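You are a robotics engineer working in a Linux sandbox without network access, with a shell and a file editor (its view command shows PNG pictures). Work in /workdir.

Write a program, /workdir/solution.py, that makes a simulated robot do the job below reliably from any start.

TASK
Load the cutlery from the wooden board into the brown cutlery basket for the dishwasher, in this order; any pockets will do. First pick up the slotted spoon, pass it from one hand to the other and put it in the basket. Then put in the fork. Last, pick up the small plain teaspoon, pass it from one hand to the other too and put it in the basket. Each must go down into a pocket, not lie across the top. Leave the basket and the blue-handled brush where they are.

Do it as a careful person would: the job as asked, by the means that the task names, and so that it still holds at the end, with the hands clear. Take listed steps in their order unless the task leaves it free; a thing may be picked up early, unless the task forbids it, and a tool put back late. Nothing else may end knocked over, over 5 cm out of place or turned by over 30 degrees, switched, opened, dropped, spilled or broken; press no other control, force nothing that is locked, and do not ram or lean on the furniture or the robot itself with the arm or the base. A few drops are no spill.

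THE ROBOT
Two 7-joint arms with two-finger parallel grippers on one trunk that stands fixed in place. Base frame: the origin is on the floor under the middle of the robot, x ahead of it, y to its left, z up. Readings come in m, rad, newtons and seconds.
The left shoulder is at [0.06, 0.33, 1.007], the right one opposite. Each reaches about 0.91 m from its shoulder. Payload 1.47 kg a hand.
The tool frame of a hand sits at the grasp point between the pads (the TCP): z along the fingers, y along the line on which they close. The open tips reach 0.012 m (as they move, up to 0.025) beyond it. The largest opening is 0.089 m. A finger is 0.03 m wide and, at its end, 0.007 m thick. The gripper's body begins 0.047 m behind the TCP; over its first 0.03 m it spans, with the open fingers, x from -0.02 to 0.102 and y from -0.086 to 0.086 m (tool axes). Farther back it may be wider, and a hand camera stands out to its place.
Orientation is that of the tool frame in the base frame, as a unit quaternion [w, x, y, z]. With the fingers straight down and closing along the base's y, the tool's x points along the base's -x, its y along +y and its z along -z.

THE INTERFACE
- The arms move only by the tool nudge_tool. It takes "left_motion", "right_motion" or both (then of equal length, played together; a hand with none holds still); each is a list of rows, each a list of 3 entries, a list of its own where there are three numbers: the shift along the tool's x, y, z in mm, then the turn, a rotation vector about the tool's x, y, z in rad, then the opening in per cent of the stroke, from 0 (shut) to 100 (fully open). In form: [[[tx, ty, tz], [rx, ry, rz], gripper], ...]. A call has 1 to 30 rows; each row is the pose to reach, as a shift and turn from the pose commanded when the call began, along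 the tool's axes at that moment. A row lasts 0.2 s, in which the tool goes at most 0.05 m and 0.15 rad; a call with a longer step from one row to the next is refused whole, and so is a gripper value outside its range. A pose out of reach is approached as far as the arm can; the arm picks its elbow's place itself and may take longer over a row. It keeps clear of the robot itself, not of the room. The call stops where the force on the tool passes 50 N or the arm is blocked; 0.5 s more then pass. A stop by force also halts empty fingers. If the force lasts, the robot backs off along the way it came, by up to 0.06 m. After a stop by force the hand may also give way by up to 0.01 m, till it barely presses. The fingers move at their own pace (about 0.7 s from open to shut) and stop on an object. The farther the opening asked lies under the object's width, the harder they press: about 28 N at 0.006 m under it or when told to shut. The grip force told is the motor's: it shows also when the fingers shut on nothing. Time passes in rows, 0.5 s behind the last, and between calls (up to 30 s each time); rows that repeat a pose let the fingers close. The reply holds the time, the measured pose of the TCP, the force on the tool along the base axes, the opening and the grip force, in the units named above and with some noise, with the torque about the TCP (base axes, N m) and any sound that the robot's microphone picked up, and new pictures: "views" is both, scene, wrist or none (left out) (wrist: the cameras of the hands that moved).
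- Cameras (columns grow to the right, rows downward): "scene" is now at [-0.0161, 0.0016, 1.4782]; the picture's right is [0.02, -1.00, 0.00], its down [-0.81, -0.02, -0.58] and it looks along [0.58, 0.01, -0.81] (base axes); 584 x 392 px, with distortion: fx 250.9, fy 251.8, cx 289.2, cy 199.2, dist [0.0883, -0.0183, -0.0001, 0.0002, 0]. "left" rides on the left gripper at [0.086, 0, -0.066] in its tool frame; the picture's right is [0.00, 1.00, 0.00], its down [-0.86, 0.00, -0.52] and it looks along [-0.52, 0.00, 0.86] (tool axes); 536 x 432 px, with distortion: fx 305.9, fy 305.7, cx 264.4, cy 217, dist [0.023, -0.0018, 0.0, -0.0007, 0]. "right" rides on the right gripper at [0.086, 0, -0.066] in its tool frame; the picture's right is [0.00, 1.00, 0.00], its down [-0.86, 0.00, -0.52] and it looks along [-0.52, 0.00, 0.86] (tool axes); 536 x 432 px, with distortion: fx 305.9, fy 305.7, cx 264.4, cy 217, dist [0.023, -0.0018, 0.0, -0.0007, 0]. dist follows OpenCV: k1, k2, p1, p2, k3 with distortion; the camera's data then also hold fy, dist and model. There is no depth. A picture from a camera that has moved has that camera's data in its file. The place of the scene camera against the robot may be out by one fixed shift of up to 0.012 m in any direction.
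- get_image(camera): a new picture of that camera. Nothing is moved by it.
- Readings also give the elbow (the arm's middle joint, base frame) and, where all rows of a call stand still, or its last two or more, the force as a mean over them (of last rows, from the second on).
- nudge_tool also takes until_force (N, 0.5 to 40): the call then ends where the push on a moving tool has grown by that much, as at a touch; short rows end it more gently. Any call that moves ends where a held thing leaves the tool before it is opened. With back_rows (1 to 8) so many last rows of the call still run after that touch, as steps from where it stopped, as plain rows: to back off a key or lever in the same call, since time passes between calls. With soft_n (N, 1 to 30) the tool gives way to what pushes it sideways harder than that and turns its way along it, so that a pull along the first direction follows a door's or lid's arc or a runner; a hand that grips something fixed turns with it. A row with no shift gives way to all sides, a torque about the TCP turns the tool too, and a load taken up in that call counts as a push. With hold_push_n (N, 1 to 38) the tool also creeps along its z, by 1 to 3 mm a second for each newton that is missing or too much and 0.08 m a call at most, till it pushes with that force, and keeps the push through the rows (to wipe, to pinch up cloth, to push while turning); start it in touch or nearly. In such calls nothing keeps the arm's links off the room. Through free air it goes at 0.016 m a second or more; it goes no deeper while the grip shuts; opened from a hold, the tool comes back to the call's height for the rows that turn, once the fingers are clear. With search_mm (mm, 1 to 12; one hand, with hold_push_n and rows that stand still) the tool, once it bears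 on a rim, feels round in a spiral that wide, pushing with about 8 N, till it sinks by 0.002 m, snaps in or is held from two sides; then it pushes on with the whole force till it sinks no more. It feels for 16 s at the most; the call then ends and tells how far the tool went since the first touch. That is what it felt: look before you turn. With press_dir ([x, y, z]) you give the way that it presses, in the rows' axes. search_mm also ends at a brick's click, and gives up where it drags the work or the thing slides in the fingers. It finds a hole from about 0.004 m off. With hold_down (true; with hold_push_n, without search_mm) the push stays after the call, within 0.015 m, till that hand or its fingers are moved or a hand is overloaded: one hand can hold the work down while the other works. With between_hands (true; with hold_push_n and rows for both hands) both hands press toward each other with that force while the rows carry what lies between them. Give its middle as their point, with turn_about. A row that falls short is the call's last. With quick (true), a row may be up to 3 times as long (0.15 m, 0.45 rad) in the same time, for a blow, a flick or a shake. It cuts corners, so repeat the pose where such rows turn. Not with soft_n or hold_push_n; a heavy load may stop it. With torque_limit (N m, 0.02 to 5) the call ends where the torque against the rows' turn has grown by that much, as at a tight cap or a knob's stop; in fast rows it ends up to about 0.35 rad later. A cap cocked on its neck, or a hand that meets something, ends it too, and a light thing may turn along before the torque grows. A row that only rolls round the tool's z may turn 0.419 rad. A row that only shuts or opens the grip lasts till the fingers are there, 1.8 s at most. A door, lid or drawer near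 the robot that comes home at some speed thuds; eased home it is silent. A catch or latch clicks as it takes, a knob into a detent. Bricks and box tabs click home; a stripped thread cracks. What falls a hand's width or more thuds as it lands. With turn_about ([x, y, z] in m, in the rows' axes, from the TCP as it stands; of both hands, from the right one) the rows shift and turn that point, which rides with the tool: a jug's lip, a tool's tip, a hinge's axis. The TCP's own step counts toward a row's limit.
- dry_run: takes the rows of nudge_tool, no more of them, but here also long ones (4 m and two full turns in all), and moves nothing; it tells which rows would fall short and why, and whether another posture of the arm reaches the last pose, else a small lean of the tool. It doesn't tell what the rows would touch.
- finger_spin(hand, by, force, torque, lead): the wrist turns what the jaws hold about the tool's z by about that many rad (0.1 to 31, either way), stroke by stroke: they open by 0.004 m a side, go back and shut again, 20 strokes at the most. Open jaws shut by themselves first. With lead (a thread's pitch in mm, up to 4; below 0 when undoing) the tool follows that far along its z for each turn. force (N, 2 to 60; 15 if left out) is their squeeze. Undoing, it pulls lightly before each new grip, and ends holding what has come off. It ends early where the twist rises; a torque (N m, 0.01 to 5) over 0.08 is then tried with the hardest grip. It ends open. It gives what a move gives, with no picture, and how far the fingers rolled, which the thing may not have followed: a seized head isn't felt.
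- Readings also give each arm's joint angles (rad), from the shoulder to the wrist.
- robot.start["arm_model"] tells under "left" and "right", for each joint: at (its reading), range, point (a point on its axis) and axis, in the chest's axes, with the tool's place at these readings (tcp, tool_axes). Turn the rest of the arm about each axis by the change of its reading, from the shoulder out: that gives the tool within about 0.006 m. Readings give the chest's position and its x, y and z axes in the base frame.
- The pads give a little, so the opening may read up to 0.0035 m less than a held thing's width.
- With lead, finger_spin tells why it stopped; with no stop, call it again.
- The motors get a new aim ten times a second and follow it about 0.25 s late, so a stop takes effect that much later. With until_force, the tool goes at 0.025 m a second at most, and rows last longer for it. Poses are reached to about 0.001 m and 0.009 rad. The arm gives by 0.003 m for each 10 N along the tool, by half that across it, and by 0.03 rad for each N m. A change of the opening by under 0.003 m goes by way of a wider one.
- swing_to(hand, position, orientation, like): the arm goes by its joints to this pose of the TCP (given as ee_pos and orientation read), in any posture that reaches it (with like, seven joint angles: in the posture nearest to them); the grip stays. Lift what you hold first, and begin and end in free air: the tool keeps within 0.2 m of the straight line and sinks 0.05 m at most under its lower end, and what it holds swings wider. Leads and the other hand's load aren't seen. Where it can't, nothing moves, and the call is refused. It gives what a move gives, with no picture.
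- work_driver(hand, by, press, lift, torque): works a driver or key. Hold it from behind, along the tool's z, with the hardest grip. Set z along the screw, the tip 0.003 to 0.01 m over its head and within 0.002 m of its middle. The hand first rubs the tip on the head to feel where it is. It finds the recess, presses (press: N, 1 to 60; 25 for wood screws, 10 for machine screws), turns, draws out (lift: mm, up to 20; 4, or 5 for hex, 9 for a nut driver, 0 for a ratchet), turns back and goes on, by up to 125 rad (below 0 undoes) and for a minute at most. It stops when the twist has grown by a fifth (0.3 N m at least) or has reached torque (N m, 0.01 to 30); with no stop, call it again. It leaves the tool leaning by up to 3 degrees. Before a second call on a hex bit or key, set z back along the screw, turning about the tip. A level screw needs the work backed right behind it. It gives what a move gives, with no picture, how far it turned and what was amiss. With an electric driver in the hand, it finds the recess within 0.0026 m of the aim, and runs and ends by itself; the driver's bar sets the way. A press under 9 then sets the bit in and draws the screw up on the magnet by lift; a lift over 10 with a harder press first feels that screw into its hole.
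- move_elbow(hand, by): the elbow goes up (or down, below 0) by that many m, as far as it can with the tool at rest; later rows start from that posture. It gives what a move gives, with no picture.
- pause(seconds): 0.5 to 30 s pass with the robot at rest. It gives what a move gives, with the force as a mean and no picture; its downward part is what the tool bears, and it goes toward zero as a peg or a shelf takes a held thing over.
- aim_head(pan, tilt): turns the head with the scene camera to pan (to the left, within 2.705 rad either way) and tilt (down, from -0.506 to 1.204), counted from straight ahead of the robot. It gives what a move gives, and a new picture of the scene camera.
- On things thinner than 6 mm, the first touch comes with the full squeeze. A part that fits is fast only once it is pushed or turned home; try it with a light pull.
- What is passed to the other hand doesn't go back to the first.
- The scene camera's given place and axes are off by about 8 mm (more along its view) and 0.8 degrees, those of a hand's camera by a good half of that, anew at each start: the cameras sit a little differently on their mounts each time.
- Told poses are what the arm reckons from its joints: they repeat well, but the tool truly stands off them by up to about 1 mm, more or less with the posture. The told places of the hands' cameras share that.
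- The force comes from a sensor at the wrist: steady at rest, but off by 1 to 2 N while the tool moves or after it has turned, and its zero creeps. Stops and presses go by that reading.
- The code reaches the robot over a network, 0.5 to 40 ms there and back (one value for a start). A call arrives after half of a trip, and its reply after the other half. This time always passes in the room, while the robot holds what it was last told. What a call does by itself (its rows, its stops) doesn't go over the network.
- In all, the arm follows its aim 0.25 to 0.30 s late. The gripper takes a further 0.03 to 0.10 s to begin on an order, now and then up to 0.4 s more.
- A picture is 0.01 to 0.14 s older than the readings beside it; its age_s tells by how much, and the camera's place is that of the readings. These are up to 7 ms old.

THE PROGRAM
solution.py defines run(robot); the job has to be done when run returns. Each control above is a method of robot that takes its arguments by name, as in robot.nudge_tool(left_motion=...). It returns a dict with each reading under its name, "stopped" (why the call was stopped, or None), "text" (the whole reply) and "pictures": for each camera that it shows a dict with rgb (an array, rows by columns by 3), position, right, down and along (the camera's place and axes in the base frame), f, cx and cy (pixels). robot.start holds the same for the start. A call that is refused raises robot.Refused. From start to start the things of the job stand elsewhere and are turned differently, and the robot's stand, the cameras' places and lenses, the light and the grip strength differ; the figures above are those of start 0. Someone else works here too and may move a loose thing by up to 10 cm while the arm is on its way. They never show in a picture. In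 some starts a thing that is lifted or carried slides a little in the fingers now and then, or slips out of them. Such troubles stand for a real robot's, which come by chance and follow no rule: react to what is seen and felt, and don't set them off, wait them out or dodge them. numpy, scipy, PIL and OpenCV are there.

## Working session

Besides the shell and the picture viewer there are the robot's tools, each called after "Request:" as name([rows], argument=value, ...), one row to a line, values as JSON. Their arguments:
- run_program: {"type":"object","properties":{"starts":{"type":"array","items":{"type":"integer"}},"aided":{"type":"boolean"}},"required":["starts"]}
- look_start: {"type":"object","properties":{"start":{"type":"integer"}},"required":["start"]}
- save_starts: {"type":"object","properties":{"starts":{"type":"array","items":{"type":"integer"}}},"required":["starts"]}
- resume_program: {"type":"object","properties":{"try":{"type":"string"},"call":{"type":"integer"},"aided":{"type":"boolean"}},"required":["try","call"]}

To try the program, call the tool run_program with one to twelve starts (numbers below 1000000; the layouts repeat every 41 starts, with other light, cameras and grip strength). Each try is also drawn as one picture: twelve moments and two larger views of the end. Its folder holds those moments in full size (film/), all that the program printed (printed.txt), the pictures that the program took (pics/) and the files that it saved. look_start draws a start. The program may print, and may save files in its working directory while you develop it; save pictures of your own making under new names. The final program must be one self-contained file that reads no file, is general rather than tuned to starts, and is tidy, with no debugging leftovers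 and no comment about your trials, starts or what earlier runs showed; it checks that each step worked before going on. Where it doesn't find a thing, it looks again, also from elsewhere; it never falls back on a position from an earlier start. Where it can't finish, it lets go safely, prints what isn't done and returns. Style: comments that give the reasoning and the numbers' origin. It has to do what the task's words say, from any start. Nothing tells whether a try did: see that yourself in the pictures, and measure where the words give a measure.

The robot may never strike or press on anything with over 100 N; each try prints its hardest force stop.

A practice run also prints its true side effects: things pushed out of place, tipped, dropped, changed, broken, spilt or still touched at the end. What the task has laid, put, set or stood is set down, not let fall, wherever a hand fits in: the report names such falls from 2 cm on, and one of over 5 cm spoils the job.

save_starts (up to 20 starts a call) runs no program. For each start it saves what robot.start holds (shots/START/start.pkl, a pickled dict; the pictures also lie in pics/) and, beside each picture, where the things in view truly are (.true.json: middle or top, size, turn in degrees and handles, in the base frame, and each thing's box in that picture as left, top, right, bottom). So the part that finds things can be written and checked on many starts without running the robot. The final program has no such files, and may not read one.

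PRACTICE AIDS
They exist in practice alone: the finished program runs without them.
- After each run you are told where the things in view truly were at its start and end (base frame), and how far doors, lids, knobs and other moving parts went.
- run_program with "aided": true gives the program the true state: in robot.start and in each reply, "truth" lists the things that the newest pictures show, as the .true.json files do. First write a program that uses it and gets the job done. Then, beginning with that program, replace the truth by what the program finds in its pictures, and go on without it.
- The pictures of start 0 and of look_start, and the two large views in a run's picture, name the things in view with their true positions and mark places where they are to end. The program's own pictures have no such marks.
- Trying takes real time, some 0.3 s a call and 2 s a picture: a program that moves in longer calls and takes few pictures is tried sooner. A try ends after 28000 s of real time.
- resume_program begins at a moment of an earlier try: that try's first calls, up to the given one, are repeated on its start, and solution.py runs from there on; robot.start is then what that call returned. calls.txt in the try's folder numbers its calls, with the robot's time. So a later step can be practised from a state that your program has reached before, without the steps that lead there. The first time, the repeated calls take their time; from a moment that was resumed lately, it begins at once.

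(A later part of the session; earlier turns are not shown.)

```bash
cd /workdir && cat src/30_vision.py
```

```text
# ------------------------------------------------------------------------------------------
# Seeing. Colours give a map, from 0 to 1, of where a kind of thing is in a picture (NaN where
# the picture cannot tell). A known outline is searched for in that map and then fitted to it.
# ------------------------------------------------------------------------------------------

def ramp(values, zero, one):
    return np.clip((values - zero) / (one - zero), 0, 1)


def blurred(image, sigma):
    return cv2.GaussianBlur(np.float32(image), (0, 0), sigma)


def colour_cast(rgb, known):
    """A camera's tint, from the commonest hue of what is bright and nearly grey in its picture.

    With hardly any grey in view, the tint known so far stands."""
    pixels = blurred(rgb, 1.5).reshape(-1, 3)
    pixels = pixels[(pixels.min(axis=1) > 60) & (pixels.max(axis=1) < 250)]
    warmth = np.log(pixels[:, 0] / pixels[:, 2])
    counts, edges = np.histogram(warmth, 26, (-0.3, 0.22))  # wood is 0.5 warmer than grey
    grey = pixels[np.abs(warmth - edges[counts.argmax()] - 0.01) < 0.04]
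    return np.median(grey / grey[:, 1:2], axis=0) if len(grey) > 0.05 * rgb[..., 0].size else known


def surroundings(image, valid, size):
    """The median of the valid pixels within a window this many pixels wide."""
    small, weight = (cv2.resize(np.float32(layer), None, fx=15 / size, fy=15 / size,
                                interpolation=cv2.INTER_AREA) for layer in (image * valid, valid))
    small = np.pad(np.where(weight > 0.5, small / (weight + 1e-6), np.nan), 7,
                   constant_values=np.nan)
    windows = np.sort(sliding_window_view(small, (15, 15)).reshape(*weight.shape, -1))
    middle = np.isfinite(windows).sum(axis=2, keepdims=True) // 2  # NaN sorts last
    return cv2.resize(np.nan_to_num(np.take_along_axis(windows, middle, 2)), image.shape[::-1])


class Picture:
    def __init__(self, data, pose, cast):
        self.data, self.pose = data, pose
        self.rgb = blurred(data["rgb"] / cast, 0.6)
        self.hidden = np.zeros(self.rgb.shape[:2], bool)  # by the camera's own hand

    def project(self, points):
        return project(self.data, apply(inv(self.pose), points))

    def covered_by(self, points, margin=0):
        """The pixels within the points' convex hull, widened by so many pixels."""
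        mask = np.zeros(self.hidden.shape, np.uint8)
        hull = cv2.convexHull(np.int32(np.round(self.project(points))))
        cv2.fillConvexPoly(mask, hull, 1)
        return cv2.dilate(mask, np.ones((2 * margin + 1,) * 2)) > 0

    def seen(self, evidence):
        return np.float32(np.where(self.hidden, np.nan, evidence))

    def _hues(self):
        red, green, blue = np.moveaxis(np.log(blurred(self.rgb, 0.8) + 3), 2, 0)
        return red - green, green - blue

    # Measured with the tint removed: log(red / green) is 0.18 on wood and basket alike, and
    # log(green / blue) 0.34 on wood and 0.19 on the basket. Green reads 120 to 180 on wood,
    # 40 to 70 on the basket's walls and up to 120 on its rim.

    def wood(self):
        redness, yellowness = self._hues()
        return self.seen(ramp(redness + yellowness, 0.1, 0.3) * ramp(self.rgb[..., 1], 70, 100))

    def basket(self):
        redness, yellowness = self._hues()
        woodiness = blurred(self.rgb[..., 1], 1.0) + 200 * (yellowness - redness)
        brown = ramp(redness + yellowness, 0.12, 0.26) * ramp(woodiness, 150, 120)
        # Closing fills the holes in its walls.
        return self.seen(cv2.morphologyEx(np.float32(brown), cv2.MORPH_CLOSE, np.ones((5, 5))))

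    def dark(self):
        return np.float32(ramp(self.rgb[..., 0], 170, 30))

    def blue(self):
        return self.seen(ramp(sum(self._hues()), -0.3, -0.5))

    def steel(self, counter):
        """Steel is grey on the board, and darker or brighter than the counter off it."""
        size = 0.11 * self.data["f"] / (self.pose[2, 3] - counter.level)  # twice a spoon's bowl
        free = (self.blue() < 0.3) & ~self.covered_by(apply(counter.basket, BASKET.corners), 3)
        on = free & self.covered_by(apply(counter.board, rectangle(BOARD.half - 0.002)))
        off = free & ~self.covered_by(apply(counter.board, BOARD.corners), 3)
        yellow, light = self.rgb[..., 0] - self.rgb[..., 2], self.rgb.mean(axis=2)
        greyness = 1 - yellow / np.maximum(surroundings(yellow, on, size), 25)
        usual = surroundings(light, off, size)
        off &= usual > 90  # the counter reads 110 and more even in shadow, the floor under 75
        oddness = np.abs(light - usual) / (0.25 * usual + 25)
        return np.float32(np.clip(np.where(on, greyness, np.where(off, oddness, np.nan)), 0, 1))


def project(lens, points):
    """Pixels of points given in a camera's frame, by OpenCV's lens model."""
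    x, y = np.moveaxis(points[..., :2] / np.maximum(points[..., 2:], 0.005), -1, 0)
    k1, k2, p1, p2, k3 = lens.get("dist", np.zeros(5))
    r2 = x * x + y * y
    inside = np.minimum(r2, 4)  # the model holds only about as far as the picture reaches
    stretch = 1 + inside * (k1 + inside * (k2 + inside * k3))
    u = x * stretch + (r2 < 4) * (2 * p1 * x * y + p2 * (r2 + 2 * x * x))
    v = y * stretch + (r2 < 4) * (2 * p2 * x * y + p1 * (r2 + 2 * y * y))
    return np.stack([lens["f"] * u + lens["cx"], lens.get("fy", lens["f"]) * v + lens["cy"]], -1)


def sample(evidence, pixels):
    return cv2.remap(evidence, np.float32(pixels), None, cv2.INTER_LINEAR, borderValue=np.nan)


def plan_grid(centre, half, spacing):
    """Points of a level plane, rows along y and columns along x."""
    steps = np.arange(-half, half, spacing)
    x, y = np.meshgrid(steps, steps)
    return np.dstack([x, y, 0 * x]) + centre


def search(plan, grid, outline, yaws, edge, count):
    """The best places of a closed outline in a map seen from above, as poses of its frame.

    The template is positive inside the outline and negative outside, to about `edge` from it."""
    spacing = grid[0, 1, 0] - grid[0, 0, 0]
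    reach = int((norm(outline[:, :2], axis=1).max() + 2.5 * edge) / spacing)
    known = np.isfinite(plan)
    plan = np.nan_to_num(plan)
    plan = known * (plan - blurred(plan, edge / spacing) / (blurred(known, edge / spacing) + 1e-3))
    plan = np.pad(blurred(plan, 0.25 * edge / spacing), reach)
    found = []
    for yaw in yaws:
        shape = np.zeros((2 * reach + 1,) * 2, np.uint8)
        corners = apply(turn(Z * yaw), outline)[:, :2] / spacing + reach
        cv2.fillPoly(shape, [np.int32(16 * corners)], 1, shift=4)
        match = cv2.matchTemplate(plan, np.float32(shape), cv2.TM_CCORR)
        for _ in range(2):
            _, score, _, (column, row) = cv2.minMaxLoc(match)
            found.append((score, yaw, grid[row, column]))
            cv2.circle(match, (column, row), reach // 3, 0, -1)
    best = []
    for _, yaw, place in sorted(found, key=lambda entry: -entry[0]):
        if all(norm(place - other) > 0.02 or abs(wrap(yaw - angle)) > 0.3 for angle, other in best):
            best.append((yaw, place))
    return [shift(place) @ turn(Z * yaw) for yaw, place in best[:count]]


def edge_contrasts(outline, pose, picture, evidence, offsets):
    """Points of the outline, their outward normals in the picture, and how much the evidence
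    falls off across the outline if that is moved outward by each offset (pixels)."""
    lines = [apply(pose, line) for line in outline(apply(inv(pose), picture.pose[:3, 3]))]
    starts, ends = (np.vstack([line[cut] for line in lines]) for cut in (np.s_[:-1], np.s_[1:]))
    a, b = picture.project(starts), picture.project(ends)
    normals = unit(b - a)[:, ::-1] * [-1, 1]
    inner, outer = (sample(evidence, (a + b)[:, None] / 2
                           + normals[:, None] * (offsets + side)[:, None]) for side in (-1.5, 1.5))
    return (starts + ends) / 2, normals, inner - outer


def agreement(outline, pose, picture, evidence):
    """How much of the outline shows in the evidence, from 0 to 1. A fifth may be hidden."""
    contrast = edge_contrasts(outline, pose, picture, evidence, np.array([-1.0, 0, 1]))[2]
    shown = ramp(contrast.max(axis=1), 0.08, 0.35)
    return np.nansum(shown) / max(np.isfinite(shown).sum(), 0.8 * len(shown))


def fit(outline, pose, views, freedom, pivot=np.zeros(3), reach=12):
    """Move a pose until its outline lies on the edges in the (picture, evidence) views.

    Each point looks up to `reach` pixels along its normal for an edge; then the pose takes a
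    least squares step toward those. The freedom is how far it may be expected to be off: along
    (m) and about (rad) the base's axes. Returns the pose and its mean agreement."""
    nudges = [shift(1e-4 * axis) for axis in (X, Y, Z)] + [turn(1e-4 * axis) for axis in (X, Y, Z)]
    freedom, gone = np.array(freedom), np.zeros(6)
    for span in np.geomspace(reach, 2, 9):
        offsets = np.linspace(-span, span, 2 * int(max(span, 8)) + 1)
        centre = apply(pose, pivot)
        slopes, misses, weights = [], [], []
        for picture, evidence in views:
            points, normals, contrast = edge_contrasts(outline, pose, picture, evidence, offsets)
            contrast = np.nan_to_num(contrast) * (1 - 0.4 * (offsets / span) ** 2)
            misses.append(offsets[contrast.argmax(axis=1)])
            weights.append(ramp(contrast.max(axis=1), 0.1, 0.4))
            moved = picture.project([apply(nudge, points - centre) + centre for nudge in nudges])
            slopes.append(((moved - picture.project(points)) * normals).sum(axis=2).T / 1e-4)
        slopes, misses, weights = np.vstack(slopes) * freedom, np.hstack(misses), np.hstack(weights)
        step = np.zeros(6)
        for scale in (1.0, 0.5, 0.3):  # points that disagree with the rest lose their say
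            say = slopes.T * weights / (1 + ((misses - slopes @ step) / (scale * span)) ** 2) ** 2
            # Some 20 neighbouring points err together, so the first guess weighs as 20 of them.
            step = np.linalg.solve(say @ slopes + (20 + 4 * span**2) * np.eye(6),
                                   say @ misses - 20 * gone)
        gone += step
        step *= freedom
        pose = shift(centre + step[:3]) @ turn(step[3:]) @ shift(-centre) @ pose
    return pose, np.mean([agreement(outline, pose, *view) for view in views])


def find_box(box, picture, evidence, centre, within, unsure):
    """The pose of a box near the centre, whose height is `unsure` by so much, and its agreement.

    A place is within the box only if it shows so at both the top's and the foot's height."""
    grid = plan_grid(centre, within, 0.008)
    plan = np.minimum(*(sample(evidence, picture.project(grid - drop * Z))
                        for drop in (0, box.height)))
    guesses = search(plan, grid, rectangle(box.foot_half), degrees(*range(0, 180, 3)),
                     box.half.min(), 3)
    return max((fit(box.outline, guess, [(picture, evidence)], (0.05, 0.05, unsure, 0, 0, 0.2),
                    reach=30) for guess in guesses), key=lambda entry: entry[1])


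def likeness(piece, pose, picture, evidence):
    """The correlation of the piece's silhouette with the evidence up to 2 cm around it."""
    eye = apply(inv(pose), picture.pose[:3, 3])
    pixels = picture.project(apply(pose, piece.outline(eye)[0]))
    corners = [np.int32(16 * pixels)]
    shape = cv2.fillPoly(np.zeros(evidence.shape, np.uint8), corners, 1, shift=4)
    band = int(0.04 * picture.data["f"] / norm(eye - piece.middle))
    near = np.isfinite(evidence) & (cv2.polylines(shape.copy(), corners, True, 1, band, shift=4) > 0)
    shown = np.isfinite(sample(evidence, pixels[None])).mean()
    if shown < 0.3:
        return 0.0
    return np.corrcoef(blurred(shape, 1)[near], evidence[near])[0, 1] * min(shown / 0.75, 1)


def piece_guesses(piece, views, centre, within):
    """Poses that the piece may have near the centre, as (likeness, piece, pose).

    After a fall it may lie face up, face down or on either side, so all four are tried."""
    picture, evidence = views[0]
    grid = plan_grid(centre, within, 0.002)
    plan = sample(evidence, picture.project(grid))
    tilt = 0.15 if len(views) > 1 else 0.03  # one view cannot tell how it is tilted
    for rolls in ((0, np.pi), (np.pi / 2,), (-np.pi / 2,)):
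        rests = [turn(X * roll) @ shift(-piece.middle) for roll in rolls]
        outline = apply(rests[0], piece.outline(apply(inv(rests[0]), 10 * Z))[0])
        places = search(plan, grid, outline, degrees(*range(0, 360, 5)), 0.008, 3)
        for place, rest in itertools.product(places, rests):
            pose, _ = fit(piece.outline, place @ rest, views, (0.02, 0.02, 0.007, tilt, tilt, 0.2),
                          piece.middle)
            yield np.mean([likeness(piece, pose, *view) for view in views]), piece, pose


def find_pieces(pieces, views, centre, within):
    """The poses of those of the pieces that the views show.

    The pieces are much alike, so the best match of all goes first and uses up its pixels."""
    found = {}
    while len(found) < len(pieces):
        score, piece, pose = max((guess for other in pieces if other not in found
                                  for guess in piece_guesses(other, views, centre, within)),
                                 key=lambda guess: guess[0])
        if score < 0.7:
            break
        found[piece] = pose
        for picture, evidence in views:
            evidence[picture.covered_by(apply(pose, piece.points), 3)] = np.nan
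    return found


def told_pose(data):
    pose = shift(data["position"])
    axes = np.column_stack([data["right"], data["down"], data["along"]])
    pose[:3, :3] = Rotation.from_matrix(axes).as_matrix()
    return pose


class HandCamera:
    """The camera on a hand. It sits up to 1 cm off its told place, more than a grip forgives,
    so it finds its true place from where it sees the hand's own open fingers."""

    def __init__(self, arm):
        self.arm = arm
        self.lens = self._shoot()
        self.told_mount = self.mount = inv(arm.pose) @ told_pose(self.lens)
        self.cast = colour_cast(self.lens["rgb"], np.ones(3))
        self.fingers = 1.0  # what was dark in all pictures so far, whatever the background
        self.calibrated = False

    def _shoot(self):
        return self.arm.robot.get_image(camera=self.arm.side)["pictures"][self.arm.side]

    def _calibrate(self, data):
        picture = Picture(data, self.told_mount, self.cast)
        self.fingers = np.minimum(self.fingers, picture.dark())
        tool, seen = fit(finger_outline, np.eye(4), [(picture, self.fingers)],
                         (0.01, 0.01, 0.01, 0, 0, 0), reach=40)
        if seen > 0.8:  # one finger alone gives 0.5
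            self.mount, self.calibrated = inv(tool) @ self.told_mount, True

    def blind(self, opening):
        """The pixels that the fingers, their links and what they hold cover."""
        picture = Picture(self.lens, self.mount, self.cast)
        parts = [box_points(box[None]) for box in hand_boxes(opening)[:6]] + [self.arm.load]
        return np.any([picture.covered_by(part, 5) for part in parts if len(part)], axis=0)

    def picture(self):
        data = self._shoot()
        self.cast = colour_cast(data["rgb"], self.cast)
        if self.arm.opening > STROKE - 0.001:
            self._calibrate(data)
        picture = Picture(data, self.arm.pose @ self.mount, self.cast)
        picture.hidden = self.blind(self.arm.opening)
        return picture


def finger_outline(_eye):
    """The edges of the fully open fingers that the hand's camera sees against the background."""
    inner, outer, tip = STROKE / 2, STROKE / 2 + 0.0065, 0.0115
    edges = np.array([[(-PAD_HALF, inner, -0.02), (-PAD_HALF, inner, 0.008)],
                      [(-0.011, inner, tip), (0.011, inner, tip)],
                      [(0.014, inner + 0.002, tip), (0.014, outer, tip)],
                      [(PAD_HALF, outer, 0.008), (PAD_HALF, outer, -0.005)]])
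    return [along(edge, 0.0005) for edge in [*edges[:, ::-1], *edges * [1, -1, 1]]]
```

```bash
cd /workdir && cat src/40_arm.py src/50_plan.py
```

```text
# ------------------------------------------------------------------------------------------
# One arm: what it can reach, and how it is moved.
# ------------------------------------------------------------------------------------------

class Setback(Exception):
    """A step did not work as planned."""


class Arm:
    ROW_STEP, ROW_TURN, ROWS = 0.04, 0.13, 30  # nudge_tool allows 0.05 m, 0.15 rad and 30 rows

    def __init__(self, robot, side, readings):
        self.robot, self.side, self.readings = robot, side, readings
        self.asked = STROKE              # the opening last asked for
        self.piece = self.hold = None    # what it holds, and the pose of that in the tool frame
        self.lost_at = None              # where the tool was when it last lost a piece
        self.camera = HandCamera(self)
        model = robot.start["arm_model"][side]
        points, axes = np.array(model["point"]), np.array(model["axis"])
        chest_axes = np.array(robot.start["chest axes"])
        self.shoulder = robot.start["chest position"] + points[0] @ chest_axes
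        self.upper_arm = norm(points[3] - points[0])
        self.forearm = norm(points[4] - points[3])
        # The forearm is cranked: it rolls about an axis at an angle to the line elbow - wrist.
        self.crank = np.arccos(abs(axes[4] @ unit(points[4] - points[3])))
        to_tcp = model["tcp"] - points[4]
        self.hand_length = abs(to_tcp @ axes[6])
        self.wrist_offset = norm(np.cross(to_tcp, axes[6]))
        self.roll_sense = np.sign(axes[6] @ model["tool_axes"][2])  # the arms mirror each other

    # -- readings

    @property
    def pose(self):
        w, x, y, z = self.readings[self.side + "_orientation"]
        pose = shift(self.readings[self.side + "_ee_pos"])
        pose[:3, :3] = Rotation.from_quat([x, y, z, w]).as_matrix()
        return pose

    @property
    def opening(self):
        return self.readings[self.side + "_grip_width"]

    @property
    def load(self):
        """Points of the held piece, in the tool frame."""
        return apply(self.hold, self.piece.points) if self.piece else NOTHING

    # -- reach

    def posture(self, poses):
        """Elbow, wrist, and the angles of joints 6 and 7 at tool poses, with the elbow up."""
        tool_x, tool_y, tool_z, tcp = np.moveaxis(poses[..., :3, :], -1, 0)
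        wrist = top = tcp - self.hand_length * tool_z
        for _ in range(3):  # the wrist's offset depends on the forearm's direction, and back
            span = norm(wrist - self.shoulder, axis=-1, keepdims=True)
            out = (wrist - self.shoulder) / span
            up = unit(Z - out[..., 2:] * out)
            cosine = (span**2 + self.forearm**2 - self.upper_arm**2) / (2 * span * self.forearm)
            dip = np.arccos(np.clip(cosine, -1, 1))
            elbow = wrist - self.forearm * (np.cos(dip) * out - np.sin(dip) * up)
            axis = np.cos(dip + self.crank) * out - np.sin(dip + self.crank) * up
            wrist = top - self.wrist_offset * unit(axis - dot(axis, tool_z)[..., None] * tool_z)
        bend = np.arccos(np.clip(dot(axis, tool_z), -1, 1))
        return elbow, wrist, bend, np.arctan2(-dot(axis, tool_y), dot(axis, tool_x))

    def strain(self, poses):
        """How near tool poses are to the arm's limits; infinite for those beyond them."""
        _, wrist, bend, roll = self.posture(poses)
        span = wrist - self.shoulder
        return (penalty(norm(span, axis=-1) / (self.upper_arm + self.forearm), 0.92, 0.985)
                + penalty(norm(span[..., :2], axis=-1), 0.27, 0.17)  # cramped over its shoulder
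                + penalty(bend, 0.8, 0.4)                            # the wrist is singular at 0
                + penalty(bend, 2.3, 2.7)                            # and folded up at pi
                + penalty(abs(roll), 2.7, 3.1))                      # joint 7 ends at 3.05

    def gap(self, pose, opening, points):
        """The least distance of hand and forearm from the points."""
        elbow, wrist, _, _ = self.posture(pose)
        neck = apply(pose, -0.2 * Z)
        return min(gap_to_boxes(hand_boxes(opening), apply(inv(pose), points)),
                   gap_to_line(neck, wrist, points) - LINK_RADIUS,
                   gap_to_line(elbow, wrist, points) - LINK_RADIUS)

    # -- moves

    def _nudge(self, poses, **options):
        """Send one row for each pose; tell why the call was stopped, if it was."""
        steps = [inv(self.pose) @ pose for pose in poses]
        per_cent = float(np.clip(100 * self.asked / STROKE, 0, 100))
        rows = [[(1000 * s[:3, 3]).tolist(), turn_of(s).tolist(), per_cent] for s in steps]
        reply = self.robot.nudge_tool(**{self.side + "_motion": rows}, **options)
        self.readings.update(reply)
        if self.piece and self.opening < EMPTY:
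            self.piece, self.lost_at = None, self.pose[:3, 3]
            raise Setback(f"it slipped out of the {self.side} hand")
        return reply["stopped"]

    def _between(self, goals, step):
        """Poses one row apart, from where the tool is through the goals."""
        poses = []
        for start, goal in zip([self.pose] + goals, goals):
            way = inv(start) @ goal
            vector, angle = way[:3, 3], turn_of(way)
            count = int(max(norm(vector) / step, norm(angle) / self.ROW_TURN)) + 1
            poses += [start @ shift(vector * part) @ turn(angle * part)
                      for part in np.arange(1, count + 1) / count]
        return poses

    def move(self, *goals, opening=None, step=ROW_STEP):
        """Go through the poses on straight lines, and check the arrival."""
        if opening is not None:
            self.asked = opening
        poses = self._between(list(goals), step)
        for first in range(0, len(poses), self.ROWS):
            stopped = self._nudge(poses[first:first + self.ROWS])
            if stopped:
                raise Setback(stopped)
            miss = inv(self.pose) @ poses[:first + self.ROWS][-1]
            if norm(miss[:3, 3]) > 0.008 or norm(turn_of(miss)) > 0.018:  # what a row can make up
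                raise Setback(f"the {self.side} hand fell short of its goal")

    def _sweep(self, goal):
        """Poses on the straight way to the goal, rolling the way round that joint 7 allows."""
        start = self.pose
        axis = np.cross(start[:3, 2], goal[:3, 2])
        tilt = unit(axis) * np.arctan2(norm(axis), start[:3, 2] @ goal[:3, 2])
        roll = yaw_of((inv(turn(tilt) @ start) @ goal)[:3, 0])
        joint_7 = self.roll_sense * self.readings[self.side + "_joint angles"][6]
        needed = self.posture(goal)[3] - joint_7
        roll = needed + wrap(roll - needed)
        here, way = start[:3, 3], goal[:3, 3] - start[:3, 3]
        count = int(1.1 * max(norm(way) / self.ROW_STEP,
                              np.hypot(norm(tilt), roll) / self.ROW_TURN)) + 1
        return [shift(here + part * way) @ turn(tilt * part) @ shift(-here) @ start
                @ turn(Z * roll * part) for part in np.linspace(0, 1, count + 1)]

    def clear_height(self, pose, opening, level, obstacles):
        """The least height of the TCP at which hand, forearm and load pass 2 cm over the level,
        and over all obstacles that are within 3.5 cm of being under them."""
        elbow, wrist, _, _ = self.posture(pose)
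        hand = apply(pose, np.vstack([box_points(hand_boxes(opening), 3), self.load]))
        links = along([apply(pose, -0.15 * Z), wrist, elbow], 0.04)
        rises = []
        for points, radius in ((hand, 0.0), (links, LINK_RADIUS)):
            near = cdist(points[:, :2], obstacles[:, :2]) < radius + 0.035
            under = np.where(near, obstacles[:, 2], level).max(axis=1, initial=level)
            rises.append((under + radius + 0.02 - points[:, 2]).max())
        return pose[2, 3] + max(rises)

    def _within_reach(self, pose):
        """The pose, drawn toward the shoulder at its own height if the arm is too short."""
        for _ in range(3):
            span = self.posture(pose)[1] - self.shoulder
            longest = 0.985 * (self.upper_arm + self.forearm)
            excess = norm(span[:2]) - np.sqrt(max(longest**2 - span[2]**2, 0))
            pose = shift(-max(excess, 0) * unit(span * [1, 1, 0])) @ pose
        return pose

    def travel(self, goal, level, obstacles, opening=None):
        """Go to a pose in one arch that keeps over the level and the obstacles."""
        poses, widest = self._sweep(goal), max(self.opening, opening or 0)
        for _ in range(2):  # drawing a pose in may bring it over something higher
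            heights = [max(pose[2, 3], self.clear_height(pose, widest, level, obstacles))
                       for pose in poses]
            heights = maximum_filter1d(heights, 3)
            heights = np.minimum(np.maximum.accumulate(heights),
                                 np.maximum.accumulate(heights[::-1])[::-1])
            poses = [self._within_reach(shift((height - pose[2, 3]) * Z) @ pose)
                     for pose, height in zip(poses, heights)]
        self.move(*poses, goal, opening=opening)

    def touch(self, *goals, force, step=0.005):
        """Go through the poses slowly until the tool meets something; tell whether it did."""
        poses = self._between(list(goals), step)
        return any(self._nudge(poses[first:first + self.ROWS], until_force=force)
                   for first in range(0, len(poses), self.ROWS))

    def take(self, piece, placed, back=0.0):
        """Shut the fingers on a piece that has this pose, drawing the tool back meanwhile."""
        self.asked = 0.0
        self._nudge([self.pose @ shift(-back * Z)] * 5)  # they may start 0.5 s late and take 0.7 s
        if self.opening < EMPTY:
            raise Setback(f"the {self.side} hand shut on nothing")
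        self.piece, self.hold = piece, inv(self.pose) @ placed

    def release(self):
        """Open the fingers a little, so that they meet nothing beside them."""
        self.piece, self.asked = None, min(self.opening + RELEASE_PLAY, STROKE)
        self._nudge([self.pose] * 2)


# ------------------------------------------------------------------------------------------
# Planning. Each step weighs a grid of candidate poses and yields the possible ones as tuples
# that begin with their cost, cheapest first. A cost of 1 is about the edge of what is wanted.
# ------------------------------------------------------------------------------------------

BITE = 0.014          # how far the tips pass a piece where the ground leaves them room
HOVER = 0.035         # the last stretch to a grip runs along the fingers
TAKE_OPENING = 0.044  # the taking hand leaves 2 cm of play on either face of the handle
TAKE_DEPTH = 0.036    # of the handle between its pads, which are 0.04 m long
TAKE_RUN_UP = 0.06    # it lines up with its tips 2.4 cm short of the handle's end

# A way to pinch a piece: how far from the handle's end, the camera's side (0 is toward the
# head), the tool's lean and cant, and how much wider than the piece the fingers come down.
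Grip = namedtuple("Grip", "place side lean cant play")


def in_order(costs, more):
    """Yield (cost, index) from an array of costs; `more(*index)` is the slow part of a cost."""
    waiting = []
    for index in zip(*np.unravel_index(np.argsort(costs, axis=None), np.shape(costs))):
        while waiting and waiting[0][0] <= costs[index]:
            yield heapq.heappop(waiting)
        if np.isinf(costs[index]):
            break
        cost = float(costs[index] + more(*index))
        if np.isfinite(cost):
            heapq.heappush(waiting, (cost, index))
    yield from sorted(waiting)


def merged(plans):
    return heapq.merge(*plans, key=lambda entry: entry[0])


def cheapest(plan, purpose):
    for entry in plan:
        return entry[1:]
    raise Setback(f"found no way to {purpose}")


def viewpoints(arm, counter, points, distances, like, eye_cost):
    """Tool poses whose camera looks down on the points, as (cost, arm, pose).

    Those are preferred that have the wrist rolled as in the pose `like`."""
    camera, target, obstacles = arm.camera, points.mean(axis=0), counter.obstacles()
    opening = arm.opening if arm.piece else STROKE
    sighted = np.float32(~camera.blind(opening))
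    aim = unit(Z - 0.15 * Y)  # above the picture's middle, since the fingers fill its foot
    turns = np.array([fingers_down(*angles) for angles in itertools.product(
        degrees(*range(0, 360, 15)), degrees(5, 22, 40, 58), degrees(0, 22, -22))])
    poses = shift(target) @ turns[:, None] @ shift(-apply(camera.mount, np.outer(distances, aim)))
    sights = (poses @ camera.mount)[..., :3, 3] - target
    costs = (arm.strain(poses) + np.arccos(unit(sights)[..., 2] - 1e-9) + 3 * np.array(distances)
             + 0.2 * abs(arm.posture(poses)[3] - arm.posture(like)[3]))

    def unseen(*index):
        eye = poses[index] @ camera.mount
        pixels = project(camera.lens, apply(inv(eye), points))
        return 4 * (1 - np.nan_to_num(sample(sighted, pixels[None])).mean()) + eye_cost(eye[:3, 3])

    for cost, index in in_order(costs, unseen):
        if poses[index][2, 3] > arm.clear_height(poses[index], opening, counter.level, obstacles):
            yield cost, arm, poses[index]


def behind_basket(counter, points, eye):
    """The part of the points, which lie on the counter, that the basket hides from the eye."""
    rays = (eye - points) / (eye - points)[:, 2:]
    passing = points + rays * np.linspace(0.02, BASKET.height, 4)[:, None, None]
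    return (norm(counter.from_basket(passing), axis=2) == 0).any(axis=0).mean()


def pinch(piece, counter, grip):
    """The tool pose for a grip on a lying piece, the piece's width there, and the tips' bite."""
    lying = counter.lying[piece]
    rear, spot, front = apply(lying, [piece.point(grip.place + k * PAD_HALF) for k in (-1, 0, 1)])
    pose = shift(spot) @ fingers_down(yaw_of(front - rear) + grip.side, grip.lean, grip.cant)
    between = piece.points[np.abs(piece.points[:, 0] - grip.place) < PAD_HALF]
    across = apply(inv(pose) @ lying, between)[:, 1]
    width = max(np.ptp(across), Piece.THICKNESS)
    opening = width + grip.play
    pose = pose @ shift([0.6 * PAD_HALF * np.sign(grip.lean),  # a leaning pad uses its low corner
                         (across.min() + across.max()) / 2, BITE - tip_reach(opening)])
    tips = apply(pose, box_points(hand_boxes(opening)[:2]))
    too_deep = max(counter.ground(tips) - tips[:, 2].min(), 0) / -pose[2, 2]
    return pose @ shift(-too_deep * Z), width, BITE - too_deep


def grips(arm, piece, counter, places):
    """Ways to pinch a lying piece at the places, the best place first, as (cost, arm, grip)."""
    obstacles = counter.obstacles(but=piece)
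    ways = list(itertools.starmap(Grip, itertools.product(
        places, degrees(0, 180), degrees(0, 12, -12, 25, -25, 40, -40),
        degrees(0, 10, -10, 22, -22), (0.018, 0.009))))
    costs = np.array([0.15 * places.index(grip.place) + 0.8 * abs(grip.lean) + 3 * abs(grip.cant)
                      + 0.3 * (grip.play < 0.01) for grip in ways])

    def awkwardness(index):
        pose, width, bite = pinch(piece, counter, ways[index])
        poses = pose @ shift([0 * Z, -HOVER * Z])
        cost = penalty(bite, 0.006, 0.0) + arm.strain(shift([0 * Z, 0.05 * Z]) @ pose).mean()
        if np.isinf(cost):
            return cost
        room = min(arm.gap(pose, width + ways[index].play, obstacles) for pose in poses)
        return cost + 2 * penalty(room, 0.008, 0.0005)

    return ((cost, arm, ways[index]) for cost, (index,) in in_order(costs, awkwardness))


def edge_risk(counter, spots):
    """The cost of holding a piece over these spots. One that is lost skids by up to 0.2 m, and
    the counter is little deeper than the board."""
    return 2 * ramp(BOARD.half[1] - abs(apply(inv(counter.board), spots)[..., 1]), 0.2, 0.05) ** 2


def board_spots(counter):
    """Spots on the board to handle a piece over, and their cost: a lost piece should neither
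    leave the counter nor lodge against the basket."""
    spots = apply(counter.board, list(itertools.product(
        np.linspace(-0.24, 0.24, 9), np.linspace(-0.1, 0.1, 5), [0])))
    apart = norm(counter.from_basket(spots), axis=1)
    return spots, edge_risk(counter, spots) + 2 * penalty(apart, 0.25, 0.03)


def placings(piece, hold, counter, dips):
    """Poses of a held piece that just touch the board, with its head dipped by these angles
    and the hand above it, and their costs."""
    rolled = turn(X * np.arctan2(-hold[2, 1], -hold[2, 2])) @ shift(-piece.middle)
    turns = np.array([turn(Z * heading) @ turn(Y * dip) @ rolled
                      for heading in degrees(*range(0, 360, 20)) for dip in dips])
    turns[:, 2, 3] -= [apply(turned, piece.points)[:, 2].min() for turned in turns]
    spots, costs = board_spots(counter)
    return (shift(spots)[:, None] @ turns).reshape(-1, 4, 4), np.repeat(costs, len(turns))


def taking_pose(piece, side):
    """The tool pose, in the piece's frame, that has the handle flat between the pads and in
    line with the fingers. Held so, the piece reaches far down into a pocket."""
    end, inner = piece.point(0.004), piece.point(TAKE_DEPTH)
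    slope = np.arctan2(inner[2] - end[2], inner[0] - end[0])
    return (shift(inner) @ turn(Y * (np.pi / 2 - slope)) @ turn(Z * side * np.pi / 2)
            @ shift(-tip_reach(0) * Z))


def meetings(giver, taker, piece, hold, counter):
    """Places for the hands to meet, as (cost, the giver's pose, the taker's pose relative to it).

    They meet in a V, just over the brush's height: what is lost there does not fall far."""
    obstacles = counter.obstacles(but=piece)
    relatives = np.array([hold @ taking_pose(piece, side) for side in (1, -1)])
    hand = box_points(hand_boxes(TAKE_OPENING), 6)
    apart = np.array([gap_to_boxes(hand_boxes(0.03), apply(pose, hand)) for pose in relatives])
    placed, costs = placings(piece, hold, counter, degrees(30, 45))
    givings = shift((BRUSH_HEIGHT + 0.01) * Z) @ placed @ inv(hold)
    takings = givings[:, None, None] @ relatives[:, None] @ shift([0 * Z, -TAKE_RUN_UP * Z])
    # What the taker loses, the taker has to reach: 0.7 m with the fingers straight down.
    far = np.maximum(norm(givings[:, :2, 3] - taker.shoulder[:2], axis=1) - 0.55, 0)
    costs = ((costs + giver.strain(givings) + 3 * far)[:, None] + penalty(apart, 0.015, 0.004)
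             + taker.strain(takings).max(axis=2))

    def tightness(place, side):
        room = min(giver.gap(givings[place], 0.03, obstacles),
                   *(taker.gap(pose, TAKE_OPENING, obstacles) for pose in takings[place, side]))
        return penalty(room, 0.04, 0.012)

    return ((cost, givings[place], relatives[side])
            for cost, (place, side) in in_order(costs, tightness))


def rests(arm, arms, counter):
    """Tool poses that lay the held piece on the board where the arms reach it, as (cost, pose)."""
    obstacles, opening = counter.obstacles(), arm.opening + RELEASE_PLAY
    placed, costs = placings(arm.piece, arm.hold, counter, degrees(0, 15, -15, 30))
    poses = placed @ inv(arm.hold)
    lowest = np.minimum((poses[:, 2, :3] @ box_points(hand_boxes(opening)).T).min(axis=1)
                        + poses[:, 2, 3], arm.posture(poses)[1][:, 2] - LINK_RADIUS)
    poses[:, 2, 3] += np.maximum(counter.level - lowest, 0)
    middles = (poses @ arm.hold @ shift(arm.piece.middle))[:, :3, 3]
    far = cdist(middles[:, :2], [other.shoulder[:2] for other in arms]).max(axis=1)
    costs = costs + arm.strain(poses) + 60 * (middles[:, 2] - counter.level) + 6 * far

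    def tightness(index):
        beside = cdist(apply(poses[index], arm.load)[:, :2], obstacles[:, :2]).min()
        return 2 * penalty(min(beside, arm.gap(poses[index], opening, obstacles)), 0.05, 0.01)

    return ((cost, poses[index]) for cost, index in in_order(costs, tightness))


def lowerings(arm, piece, hold, opening, counter):
    """Ways down into a free pocket, as (cost, pocket, tool poses in the basket's frame).

    The poses have the piece's foot over the rim, just over it, well down, and at its deepest."""
    obstacles = counter.obstacles(but=piece)
    top, foot = sorted(apply(hold, [piece.point(0), piece.point(piece.length)]),
                       key=lambda end: norm(end - tip_reach(0) * Z))
    points, (x, y, z) = apply(hold, piece.points), unit(foot - top)
    paths, costs = [], []
    for yaw, tilt in itertools.product(degrees(*range(0, 360, 15)), degrees(*range(-30, 31, 10))):
        turned = fingers_down(yaw, tilt - np.arctan2(x, z), np.arcsin(y)) @ shift(-foot)
        # The foot enters in the pocket's middle. If the piece is tilted, the foot drifts
        # to one side on its way down by as much as the part at the rim does to the other.
        sink = 0.5 * np.tan(tilt) * turn(Z * yaw)[:3, 0] - Z
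        for short in (0.0, 0.015, 0.03):  # of the floor, where the rim is in the hand's way
            depth = POCKET_DEPTH - short
            paths.append(shift([0.03 * Z, 0.01 * Z, 0.7 * depth * sink, depth * sink]) @ turned)
            inside = np.vstack([apply(pose, points) for pose in paths[-1][2:]])
            play = (POCKET_HALF - np.abs(inside[inside[:, 2] < 0, :2])).min()
            costs.append(0.3 * abs(tilt) + 70 * short + penalty(play, 0.022, 0.002))
    paths = shift(POCKETS)[:, None, None] @ np.array(paths)
    taken = np.isin(np.arange(len(POCKETS)), list(counter.loaded.values()))
    risks = np.where(taken, np.inf, 0.3 * edge_risk(counter, apply(counter.basket, POCKETS)))
    costs = risks[:, None] + costs + arm.strain(counter.basket @ paths).max(axis=2)

    def tightness(pocket, way):
        room = min(arm.gap(counter.basket @ pose, opening + RELEASE_PLAY, obstacles)
                   for pose in paths[pocket, way, 2:])
        return 2 * penalty(room, 0.018, 0.003)

    return ((cost, int(index[0]), paths[index]) for cost, index in in_order(costs, tightness))


def stagings(arm, goal, counter):
    """Tool poses low over the board that are already turned like the goal, as (cost, pose)."""
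    obstacles = counter.obstacles()
    spots, costs = board_spots(counter)
    poses = shift(spots - min(apply(goal, arm.load), key=lambda point: point[2])) @ goal
    way = sum(norm(poses[:, :3, 3] - end[:3, 3], axis=1) for end in (arm.pose, goal))

    def strain_when_clear(index):
        poses[index, 2, 3] = arm.clear_height(poses[index], arm.opening, counter.level, obstacles)
        return arm.strain(poses[index])

    return ((cost, poses[index]) for cost, index in in_order(costs + 2 * way, strain_when_clear))
```

```bash
cd /workdir && cat src/60_job.py dev/harness.py
```

```text
# ------------------------------------------------------------------------------------------
# The job.
# ------------------------------------------------------------------------------------------

class Job:
    ATTEMPTS = 8       # for each piece
    USUAL_LEVEL = 0.9  # of kitchen counters: only the first guess, the board's size tells the rest

    def __init__(self, robot):
        self.robot = robot
        readings = dict(robot.start)
        self.arms = [Arm(robot, side, readings) for side in ("left", "right")]
        self.counter = self.taker = self.giver = self.basket_view = None
        self.passed = set()  # the pieces that the taker has had from the giver

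    # -- getting about

    def go(self, arm, pose, opening=None):
        arm.travel(pose, self.counter.level, self.counter.obstacles(), opening)

    def park(self, arm):
        """Take a hand up and out to its own side, away from the counter and the head's view."""
        pose = shift(arm.shoulder + [0.22, 0.2 * np.sign(arm.shoulder[1]), 0.2]) @ fingers_down(0)
        if norm(arm.pose - pose) < 0.03:
            return
        if self.counter:
            self.go(arm, pose)
        else:  # nothing has been seen yet, so it keeps over the height of a basket
            arm.travel(pose, self.USUAL_LEVEL + BASKET.height, NOTHING)

    def go_alone(self, arm, pose, opening=None):
        for other in self.arms:
            if other is not arm:
                self.park(other)
        self.go(arm, pose, opening)

    # -- looking

    def look(self, arms, points, distances, like=None, eye_cost=lambda eye: 0):
        """A picture of the points, by whichever of the arms has the best view."""
        arm, pose = cheapest(merged(
            viewpoints(arm, self.counter, points, distances, arm.pose if like is None else like,
                       eye_cost) for arm in arms), "look there")
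        self.go_alone(arm, pose, None if arm.piece else STROKE)
        return arm.camera.picture()

    def glance(self):
        """The rough poses of the board and the basket, from the head's camera."""
        for arm in self.arms:
            self.park(arm)
        for pan, tilt in ((0, 0.85), (0.5, 0.85), (-0.5, 0.85), (0, 0.6), (0.9, 0.7), (-0.9, 0.7)):
            data = self.robot.aim_head(pan=pan, tilt=tilt)["pictures"]["scene"]
            picture = Picture(data, told_pose(data), colour_cast(data["rgb"], np.ones(3)))
            ahead = np.array([0.6, 0, self.USUAL_LEVEL])  # 0.9 m around this is all within reach
            board, board_seen = find_box(BOARD, picture, picture.wood(), ahead, 0.9, 0.04)
            ahead[2] = board[2, 3] - BOARD.height + BASKET.height
            basket, basket_seen = find_box(BASKET, picture, picture.basket(), ahead, 0.9, 0.01)
            if min(board_seen, basket_seen) > 0.55:
                return board, basket
        raise Setback("did not find the board and the basket")

    def survey(self):
        """Find everything. The hand that is nearer to the basket is the one to take."""
        self.counter = counter = Counter(*self.glance())
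        self.taker, self.giver = sorted(
            self.arms, key=lambda arm: arm.shoulder @ (counter.board - counter.basket)[:3, 3])
        pictures = [self.view_board(arm) for arm in (self.giver, self.taker)]
        counter.board, seen = fit(BOARD.outline, counter.board, [(p, p.wood()) for p in pictures],
                                  (0.03, 0.03, 0.03, 0, 0, 0.1), reach=30)
        if seen < 0.25:
            raise Setback("the hands' cameras did not make out the board's edges")
        self.measure_basket()
        self.note_pieces(pictures[:1], counter.board[:3, 3], 0.35)

    def view_board(self, arm):
        """A picture of the whole board, with the hand's camera calibrated."""
        board = self.counter.board
        picture = self.look([arm], apply(board, along(rectangle(BOARD.half), 0.04)), (0.43, 0.5))
        tool = arm.pose
        # A finger that stood against the dark floor shows in a closer look at the board.
        for part in (0.5, 0.25, 0.7):
            if not arm.camera.calibrated:
                ends = apply(board, np.outer([part, -part], BOARD.half[0] * X))
                self.look([arm], min(ends, key=lambda end: norm(end - arm.shoulder))[None], (0.2, 0.26))
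        if not arm.camera.calibrated:
            raise Setback(f"the {arm.side} hand's camera did not make out the fingers")
        picture.pose = tool @ arm.camera.mount
        return picture

    def measure_basket(self):
        counter = self.counter
        counter.basket[2, 3] = counter.level - BOARD.height + BASKET.height
        if self.basket_view is None:
            rim = apply(counter.basket, along(rectangle(BASKET.half + 0.02), 0.03))
            picture = self.look([self.taker], rim, (0.29, 0.34, 0.4))
            self.basket_view = self.taker.pose
        else:
            self.go_alone(self.taker, self.basket_view, STROKE)
            picture = self.taker.camera.picture()
        basket, seen = find_box(BASKET, picture, picture.basket(), counter.basket[:3, 3], 0.4, 0)
        if seen < 0.6:
            raise Setback("the basket is not where it was")
        # It looks the same turned end for end; its pockets keep their numbers.
        counter.basket = basket @ turn(Z * np.pi * (basket[:3, 0] @ counter.basket[:3, 0] < 0))
        return picture

    def note_pieces(self, pictures, centre, within):
        """Note where the pictures show the brush and the pieces; return those pieces."""
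        counter = self.counter
        grid = plan_grid(counter.board[:3, 3] + 0.5 * BRUSH_HEIGHT * Z, 0.4, 0.006)
        for picture in pictures:
            blue = sample(picture.blue(), picture.project(grid))
            if (blue > 0.5).sum() > 0.8 * len(counter.brush):  # nearly all of it is in view
                counter.brush = grid[blue > 0.5] + 0.5 * BRUSH_HEIGHT * Z
        centre = np.r_[centre[:2], counter.ground(centre) + 0.008]  # a flat piece's mean height
        found = find_pieces([piece for piece in PIECES if piece not in counter.loaded],
                            [(picture, picture.steel(counter)) for picture in pictures],
                            centre, within)
        counter.lying.update(found)
        return found

    def search_for(self, piece):
        """Look where a piece was lost, then all over the board and round the basket."""
        counter = self.counter
        spots = [arm.lost_at for arm in self.arms if arm.lost_at is not None]
        spots += [apply(counter.board, (x, 0, 0)) for x in (0, 0.2, -0.2)]
        spots += list(apply(counter.basket, along(rectangle(BASKET.half + 0.06), 0.25)[:-1]))
        for spot in spots:
            spot = np.r_[spot[:2], counter.level]
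            area = plan_grid(spot, 0.16, 0.06).reshape(-1, 3)
            with suppress(Setback):
                picture = self.look(self.arms, area, (0.36, 0.43),
                                    eye_cost=lambda eye: 3 * behind_basket(counter, area, eye))
                if piece in self.note_pieces([picture], spot, 0.35):
                    return
        raise Setback("it is nowhere to be seen")

    def examine(self, piece, arm, like):
        """Measure how a piece lies, from two close views, one from either side of it."""
        counter, lying = self.counter, self.counter.lying[piece]
        points, pictures = apply(lying, piece.points), []

        def bearing(eye):
            return np.arctan2(np.cross(lying[:3, 0], eye - lying[:3, 3])[2], eye[2] - lying[2, 3])

        def eye_cost(eye):
            parallax = [abs(bearing(eye) - bearing(p.pose[:3, 3])) for p in pictures]
            return 3 * behind_basket(counter, points, eye) + sum(2 * penalty(a, 0.4, 0) for a in parallax)

        for _ in range(2):
            pictures.append(self.look([arm], points, (0.22, 0.28, 0.35), like, eye_cost))
        del counter.lying[piece]
        if piece not in self.note_pieces(pictures, apply(lying, piece.middle), 0.2):
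            raise Setback("it is not where it was")

    # -- picking up and laying down

    def awaits_passing(self, piece):
        return piece.to_pass and piece not in self.passed

    def hands_for(self, piece):
        """The hands that can take the next step with a piece. Once passed, it never goes back."""
        if not piece.to_pass:
            return self.arms
        return [self.giver] if self.awaits_passing(piece) else [self.taker]

    def choose_grip(self, piece):
        """The arm and the grip that serve the next step best, or else any that lift the piece."""
        counter, passing = self.counter, self.awaits_passing(piece)
        places = piece.necks if passing else piece.ends
        weighed, kinds = [], set()
        for cost, arm, grip in merged(grips(a, piece, counter, places) for a in self.hands_for(piece)):
            kind = (arm, grip.place, grip.side, grip.lean)  # the rest matters little afterward
            if kind not in kinds and len(kinds) < 30:
                kinds.add(kind)
                pose, width, _ = pinch(piece, counter, grip)
                hold = inv(pose) @ counter.lying[piece]
                onward = (meetings(arm, self.taker, piece, hold, counter) if passing
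                          else lowerings(arm, piece, hold, width, counter))
                weighed += [(cost + entry[0], arm, grip) for entry in itertools.islice(onward, 1)]
            if len(weighed) == 8:
                break
        if weighed:
            return min(weighed, key=lambda entry: entry[0])[1:]
        arms = [self.taker] if piece in self.passed else self.arms
        return cheapest(merged(grips(arm, piece, counter, piece.necks + piece.ends) for arm in arms),
                        "grip it")

    def pick_up(self, piece):
        counter = self.counter
        if piece not in counter.lying:
            self.search_for(piece)
        arm, grip = self.choose_grip(piece)
        before = apply(counter.lying[piece], piece.points)
        self.examine(piece, arm, pinch(piece, counter, grip)[0])
        if norm(apply(counter.lying[piece], piece.points) - before, axis=1).max() > 0.01:
            arm, grip = self.choose_grip(piece)
        pose, width, _ = pinch(piece, counter, grip)
        self.go_alone(arm, pose @ shift(-HOVER * Z), width + grip.play)
        arm.move(pose @ shift(-0.015 * Z))
        arm.touch(pose @ shift(0.005 * Z), force=3, step=0.003)
        if (inv(pose) @ arm.pose)[2, 3] < -0.004:  # the board's height is known to 2 mm
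            raise Setback("the fingers came down on something")
        arm.take(piece, counter.lying[piece], max(tip_reach(width) - tip_reach(arm.opening), 0))
        if arm.opening > width + 0.005:
            arm.release()
            raise Setback("the fingers hold something wider than they should")
        del counter.lying[piece]
        # The basket's walls lean outward: what lies against them is drawn away as it rises.
        away = min(counter.from_basket(apply(arm.pose, arm.load)), key=norm)
        aside = unit(counter.from_basket(arm.pose[:3, 3])) * max(0.04 - norm(away), 0)
        arm.move(shift(0.03 * Z + aside) @ arm.pose)

    def lay_down(self, arm):
        piece = arm.piece
        pose, = cheapest(rests(arm, {self.taker, *self.hands_for(piece)}, self.counter), "lay it down")
        self.go_alone(arm, shift(0.025 * Z) @ pose)
        arm.touch(shift(-0.01 * Z) @ pose, force=3)
        self.counter.lying[piece] = arm.pose @ arm.hold
        self.let_go(arm)

    def let_go(self, arm):
        arm.release()
        with suppress(Setback):  # at the end of its reach the hand may not get all the way
            arm.move(arm.pose @ shift(-TAKE_RUN_UP * Z))

    # -- passing

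    def pass_over(self, piece):
        giver, taker = self.giver, self.taker
        if not giver.piece:
            raise Setback("it lay out of the first hand's reach")
        giving, relative = cheapest(meetings(giver, taker, piece, giver.hold, self.counter), "pass it")
        self.go(giver, giving)
        taking = giver.pose @ relative
        self.go(taker, taking @ shift(-TAKE_RUN_UP * Z), TAKE_OPENING)
        if taker.touch(taking, force=4):
            raise Setback("the taking hand met something")
        taker.take(piece, giver.pose @ giver.hold)
        giver.release()
        self.passed.add(piece)
        giver.move(giver.pose @ shift(-0.05 * Z))
        self.park(giver)

    # -- putting in

    def put_in(self, arm):
        counter, piece = self.counter, arm.piece
        pocket, path = cheapest(lowerings(arm, piece, arm.hold, arm.opening, counter), "lower it")
        self.turn_upright(arm, counter.basket @ path[0])
        self.go_alone(arm, counter.basket @ path[0])
        picture = arm.camera.picture()
        over, entry, deep, deepest = (counter.basket @ pose for pose in path)
        arm.move(entry)
        arm.touch(deep, deepest, shift(-0.012 * Z) @ deepest, force=2)
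        if arm.pose[2, 3] > deepest[2, 3] + 0.02:
            arm.move(entry, over)
            raise Setback("it met something on its way into the pocket")
        arm.release()
        counter.loaded[piece] = pocket
        with suppress(Setback):
            arm.move(shift(0.03 * Z) @ arm.pose @ shift(-0.05 * Z))
        self.measure_basket()

    def turn_upright(self, arm, goal):
        """Make the turn for the goal low over the open board, not beside or over the basket."""
        for _, pose in itertools.islice(stagings(arm, goal, self.counter), 1):
            self.go_alone(arm, pose)

    # -- the whole

    def holder(self):
        return next((arm for arm in (self.taker, self.giver) if arm.piece), None)

    def regroup(self):
        """After a setback, get the hands clear and the piece to where it can be tried again."""
        for arm in self.arms:
            if not arm.piece and arm.opening < STROKE - 0.005:
                self.let_go(arm)
        if self.holder():
            self.lay_down(self.holder())

    def load(self, piece):
        for attempt in range(self.ATTEMPTS):
            try:
                if attempt:
                    self.regroup()
                self.pick_up(piece)
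                if self.awaits_passing(piece):
                    self.pass_over(piece)
                self.put_in(self.holder())
            except (Setback, self.robot.Refused) as setback:
                print(f"{piece.name}: {setback}")
            if piece in self.counter.loaded:
                return
        raise Setback(f"gave up on the {piece.name}")


def run(robot):
    job = Job(robot)
    try:
        job.survey()
        for piece in PIECES:
            job.load(piece)
    except Setback as setback:
        print(setback)
    for arm in job.arms:
        job.park(arm)


# ======================= dev harness =======================
import pickle, time, traceback, functools, builtins
OUT=[]; REC=[None]
def print(*a):
    r=REC[0]; OUT.append(f"[{len(r.log)-1 if r else 0} t={r.t if r else 0:.0f}] "+' '.join(map(str,a))+'\n')
class Rec:
    def __init__(s,r): s._r=r; s.start=r.start; s.Refused=r.Refused; s.log=[('start',{},r.start)]; s.T={}; s.t=0; s.notes=[]; s.note(r.start)
    def note(s,rep):
        for t in rep.get('truth',[]): s.T[t['name']]=t
        s.t=rep.get('t',s.t)
    def __getattr__(s,n):
        f=getattr(s._r,n)
        def g(**kw):
            rep=f(**kw); s.log.append((n,kw,rep)); s.note(rep); return rep
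        return g
def traced(owner,name,show=None):
    f=getattr(owner,name) if not isinstance(owner,dict) else owner[name]
    @functools.wraps(f)
    def g(*a,**k):
        t0=time.process_time(); r=f(*a,**k)
        print('  .',name,show(r,*a,**k) if show else '',f'cpu={time.process_time()-t0:.1f}'); return r
    if isinstance(owner,dict): owner[name]=g
    else: setattr(owner,name,g)
def mm(v): return np.round(np.asarray(v)*1000).astype(int).tolist()
def pstr(P): return f"{mm(P[:3,3])} yaw {yaw_of(P[:,0])/DEG:.1f}"
def _pieces(r,job,pics,centre,within):
    import copy
    c=job.counter
    REC[0].notes.append(('pieces',len(REC[0].log)-1,[(p.data,p.pose,p.hidden,p._cast) for p in pics],c.board.copy(),c.basket.copy(),centre,within,[p.name for p in PIECES if p not in c.loaded],copy.deepcopy(REC[0].T)))
    s=f"views {len(pics)}"
    for p,P in r.items():
        t=REC[0].T.get(p.name); m=apply(P,p.middle)
        s+=f" | {p.name[:4]} {mm(m)} yaw {yaw_of(P[:,0])/DEG:.0f} pitch {np.arcsin(P[2,0])/DEG:.0f} roll {np.arctan2(P[2,1],P[2,2])/DEG:.0f}"
        if t: s+=f" err {mm(m-t['centre'])} {wrap(yaw_of(P[:,0])-t['yaw']*DEG)/DEG:.0f} tilt {t['tilt']}"
    return s
_pi=Picture.__init__
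def _pinit(s,data,pose,cast): _pi(s,data,pose,cast); s._cast=cast
Picture.__init__=_pinit
traced(globals(),'find_box',lambda r,*a:f"{pstr(r[0])} seen {r[1]:.2f}")
traced(Job,'note_pieces',_pieces)
traced(Job,'survey',lambda r,j:f"board {pstr(j.counter.board)} basket {pstr(j.counter.basket)} TRUE {[(t['centre'],t['yaw']) for n,t in REC[0].T.items() if 'board' in n or 'basket' in n]}")
traced(Job,'choose_grip',lambda r,j,p:f"{r[0].side} place {r[1].place} side/lean/cant {np.round(np.array(r[1][1:4])/DEG).tolist()} play {r[1].play}")
traced(Arm,'take',lambda r,a,p,*x:f"{a.side} {p.name} w={a.opening*1000:.1f} at {mm(a.pose[:3,3])}")
traced(Arm,'touch',lambda r,a,*g,**k:f"{a.side} hit={r} left {mm((inv(a.pose)@g[-1])[:3,3])} w={a.opening*1000:.1f}")
for n in ('pass_over','lay_down','turn_upright'): traced(Job,n)
traced(Job,'put_in',lambda r,j,a:str({p.name:k for p,k in j.counter.loaded.items()}))
def _mb(r,j):
    REC[0].notes.append(('basket',len(REC[0].log)-1,(r.data,r.pose,r.hidden,r._cast),j.counter.basket.copy(),{p.name:k for p,k in j.counter.loaded.items()})); return ''
traced(Job,'measure_basket',_mb)
_run=run
def run(robot):
    REC[0]=robot=Rec(robot)
    try: _run(robot)
    except Exception: print(traceback.format_exc())
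    finally:
        print('END cpu',round(time.process_time()))
        pickle.dump((robot.log,robot.notes),open('log.pkl','wb')); open('out.txt','w').write(''.join(OUT))
```

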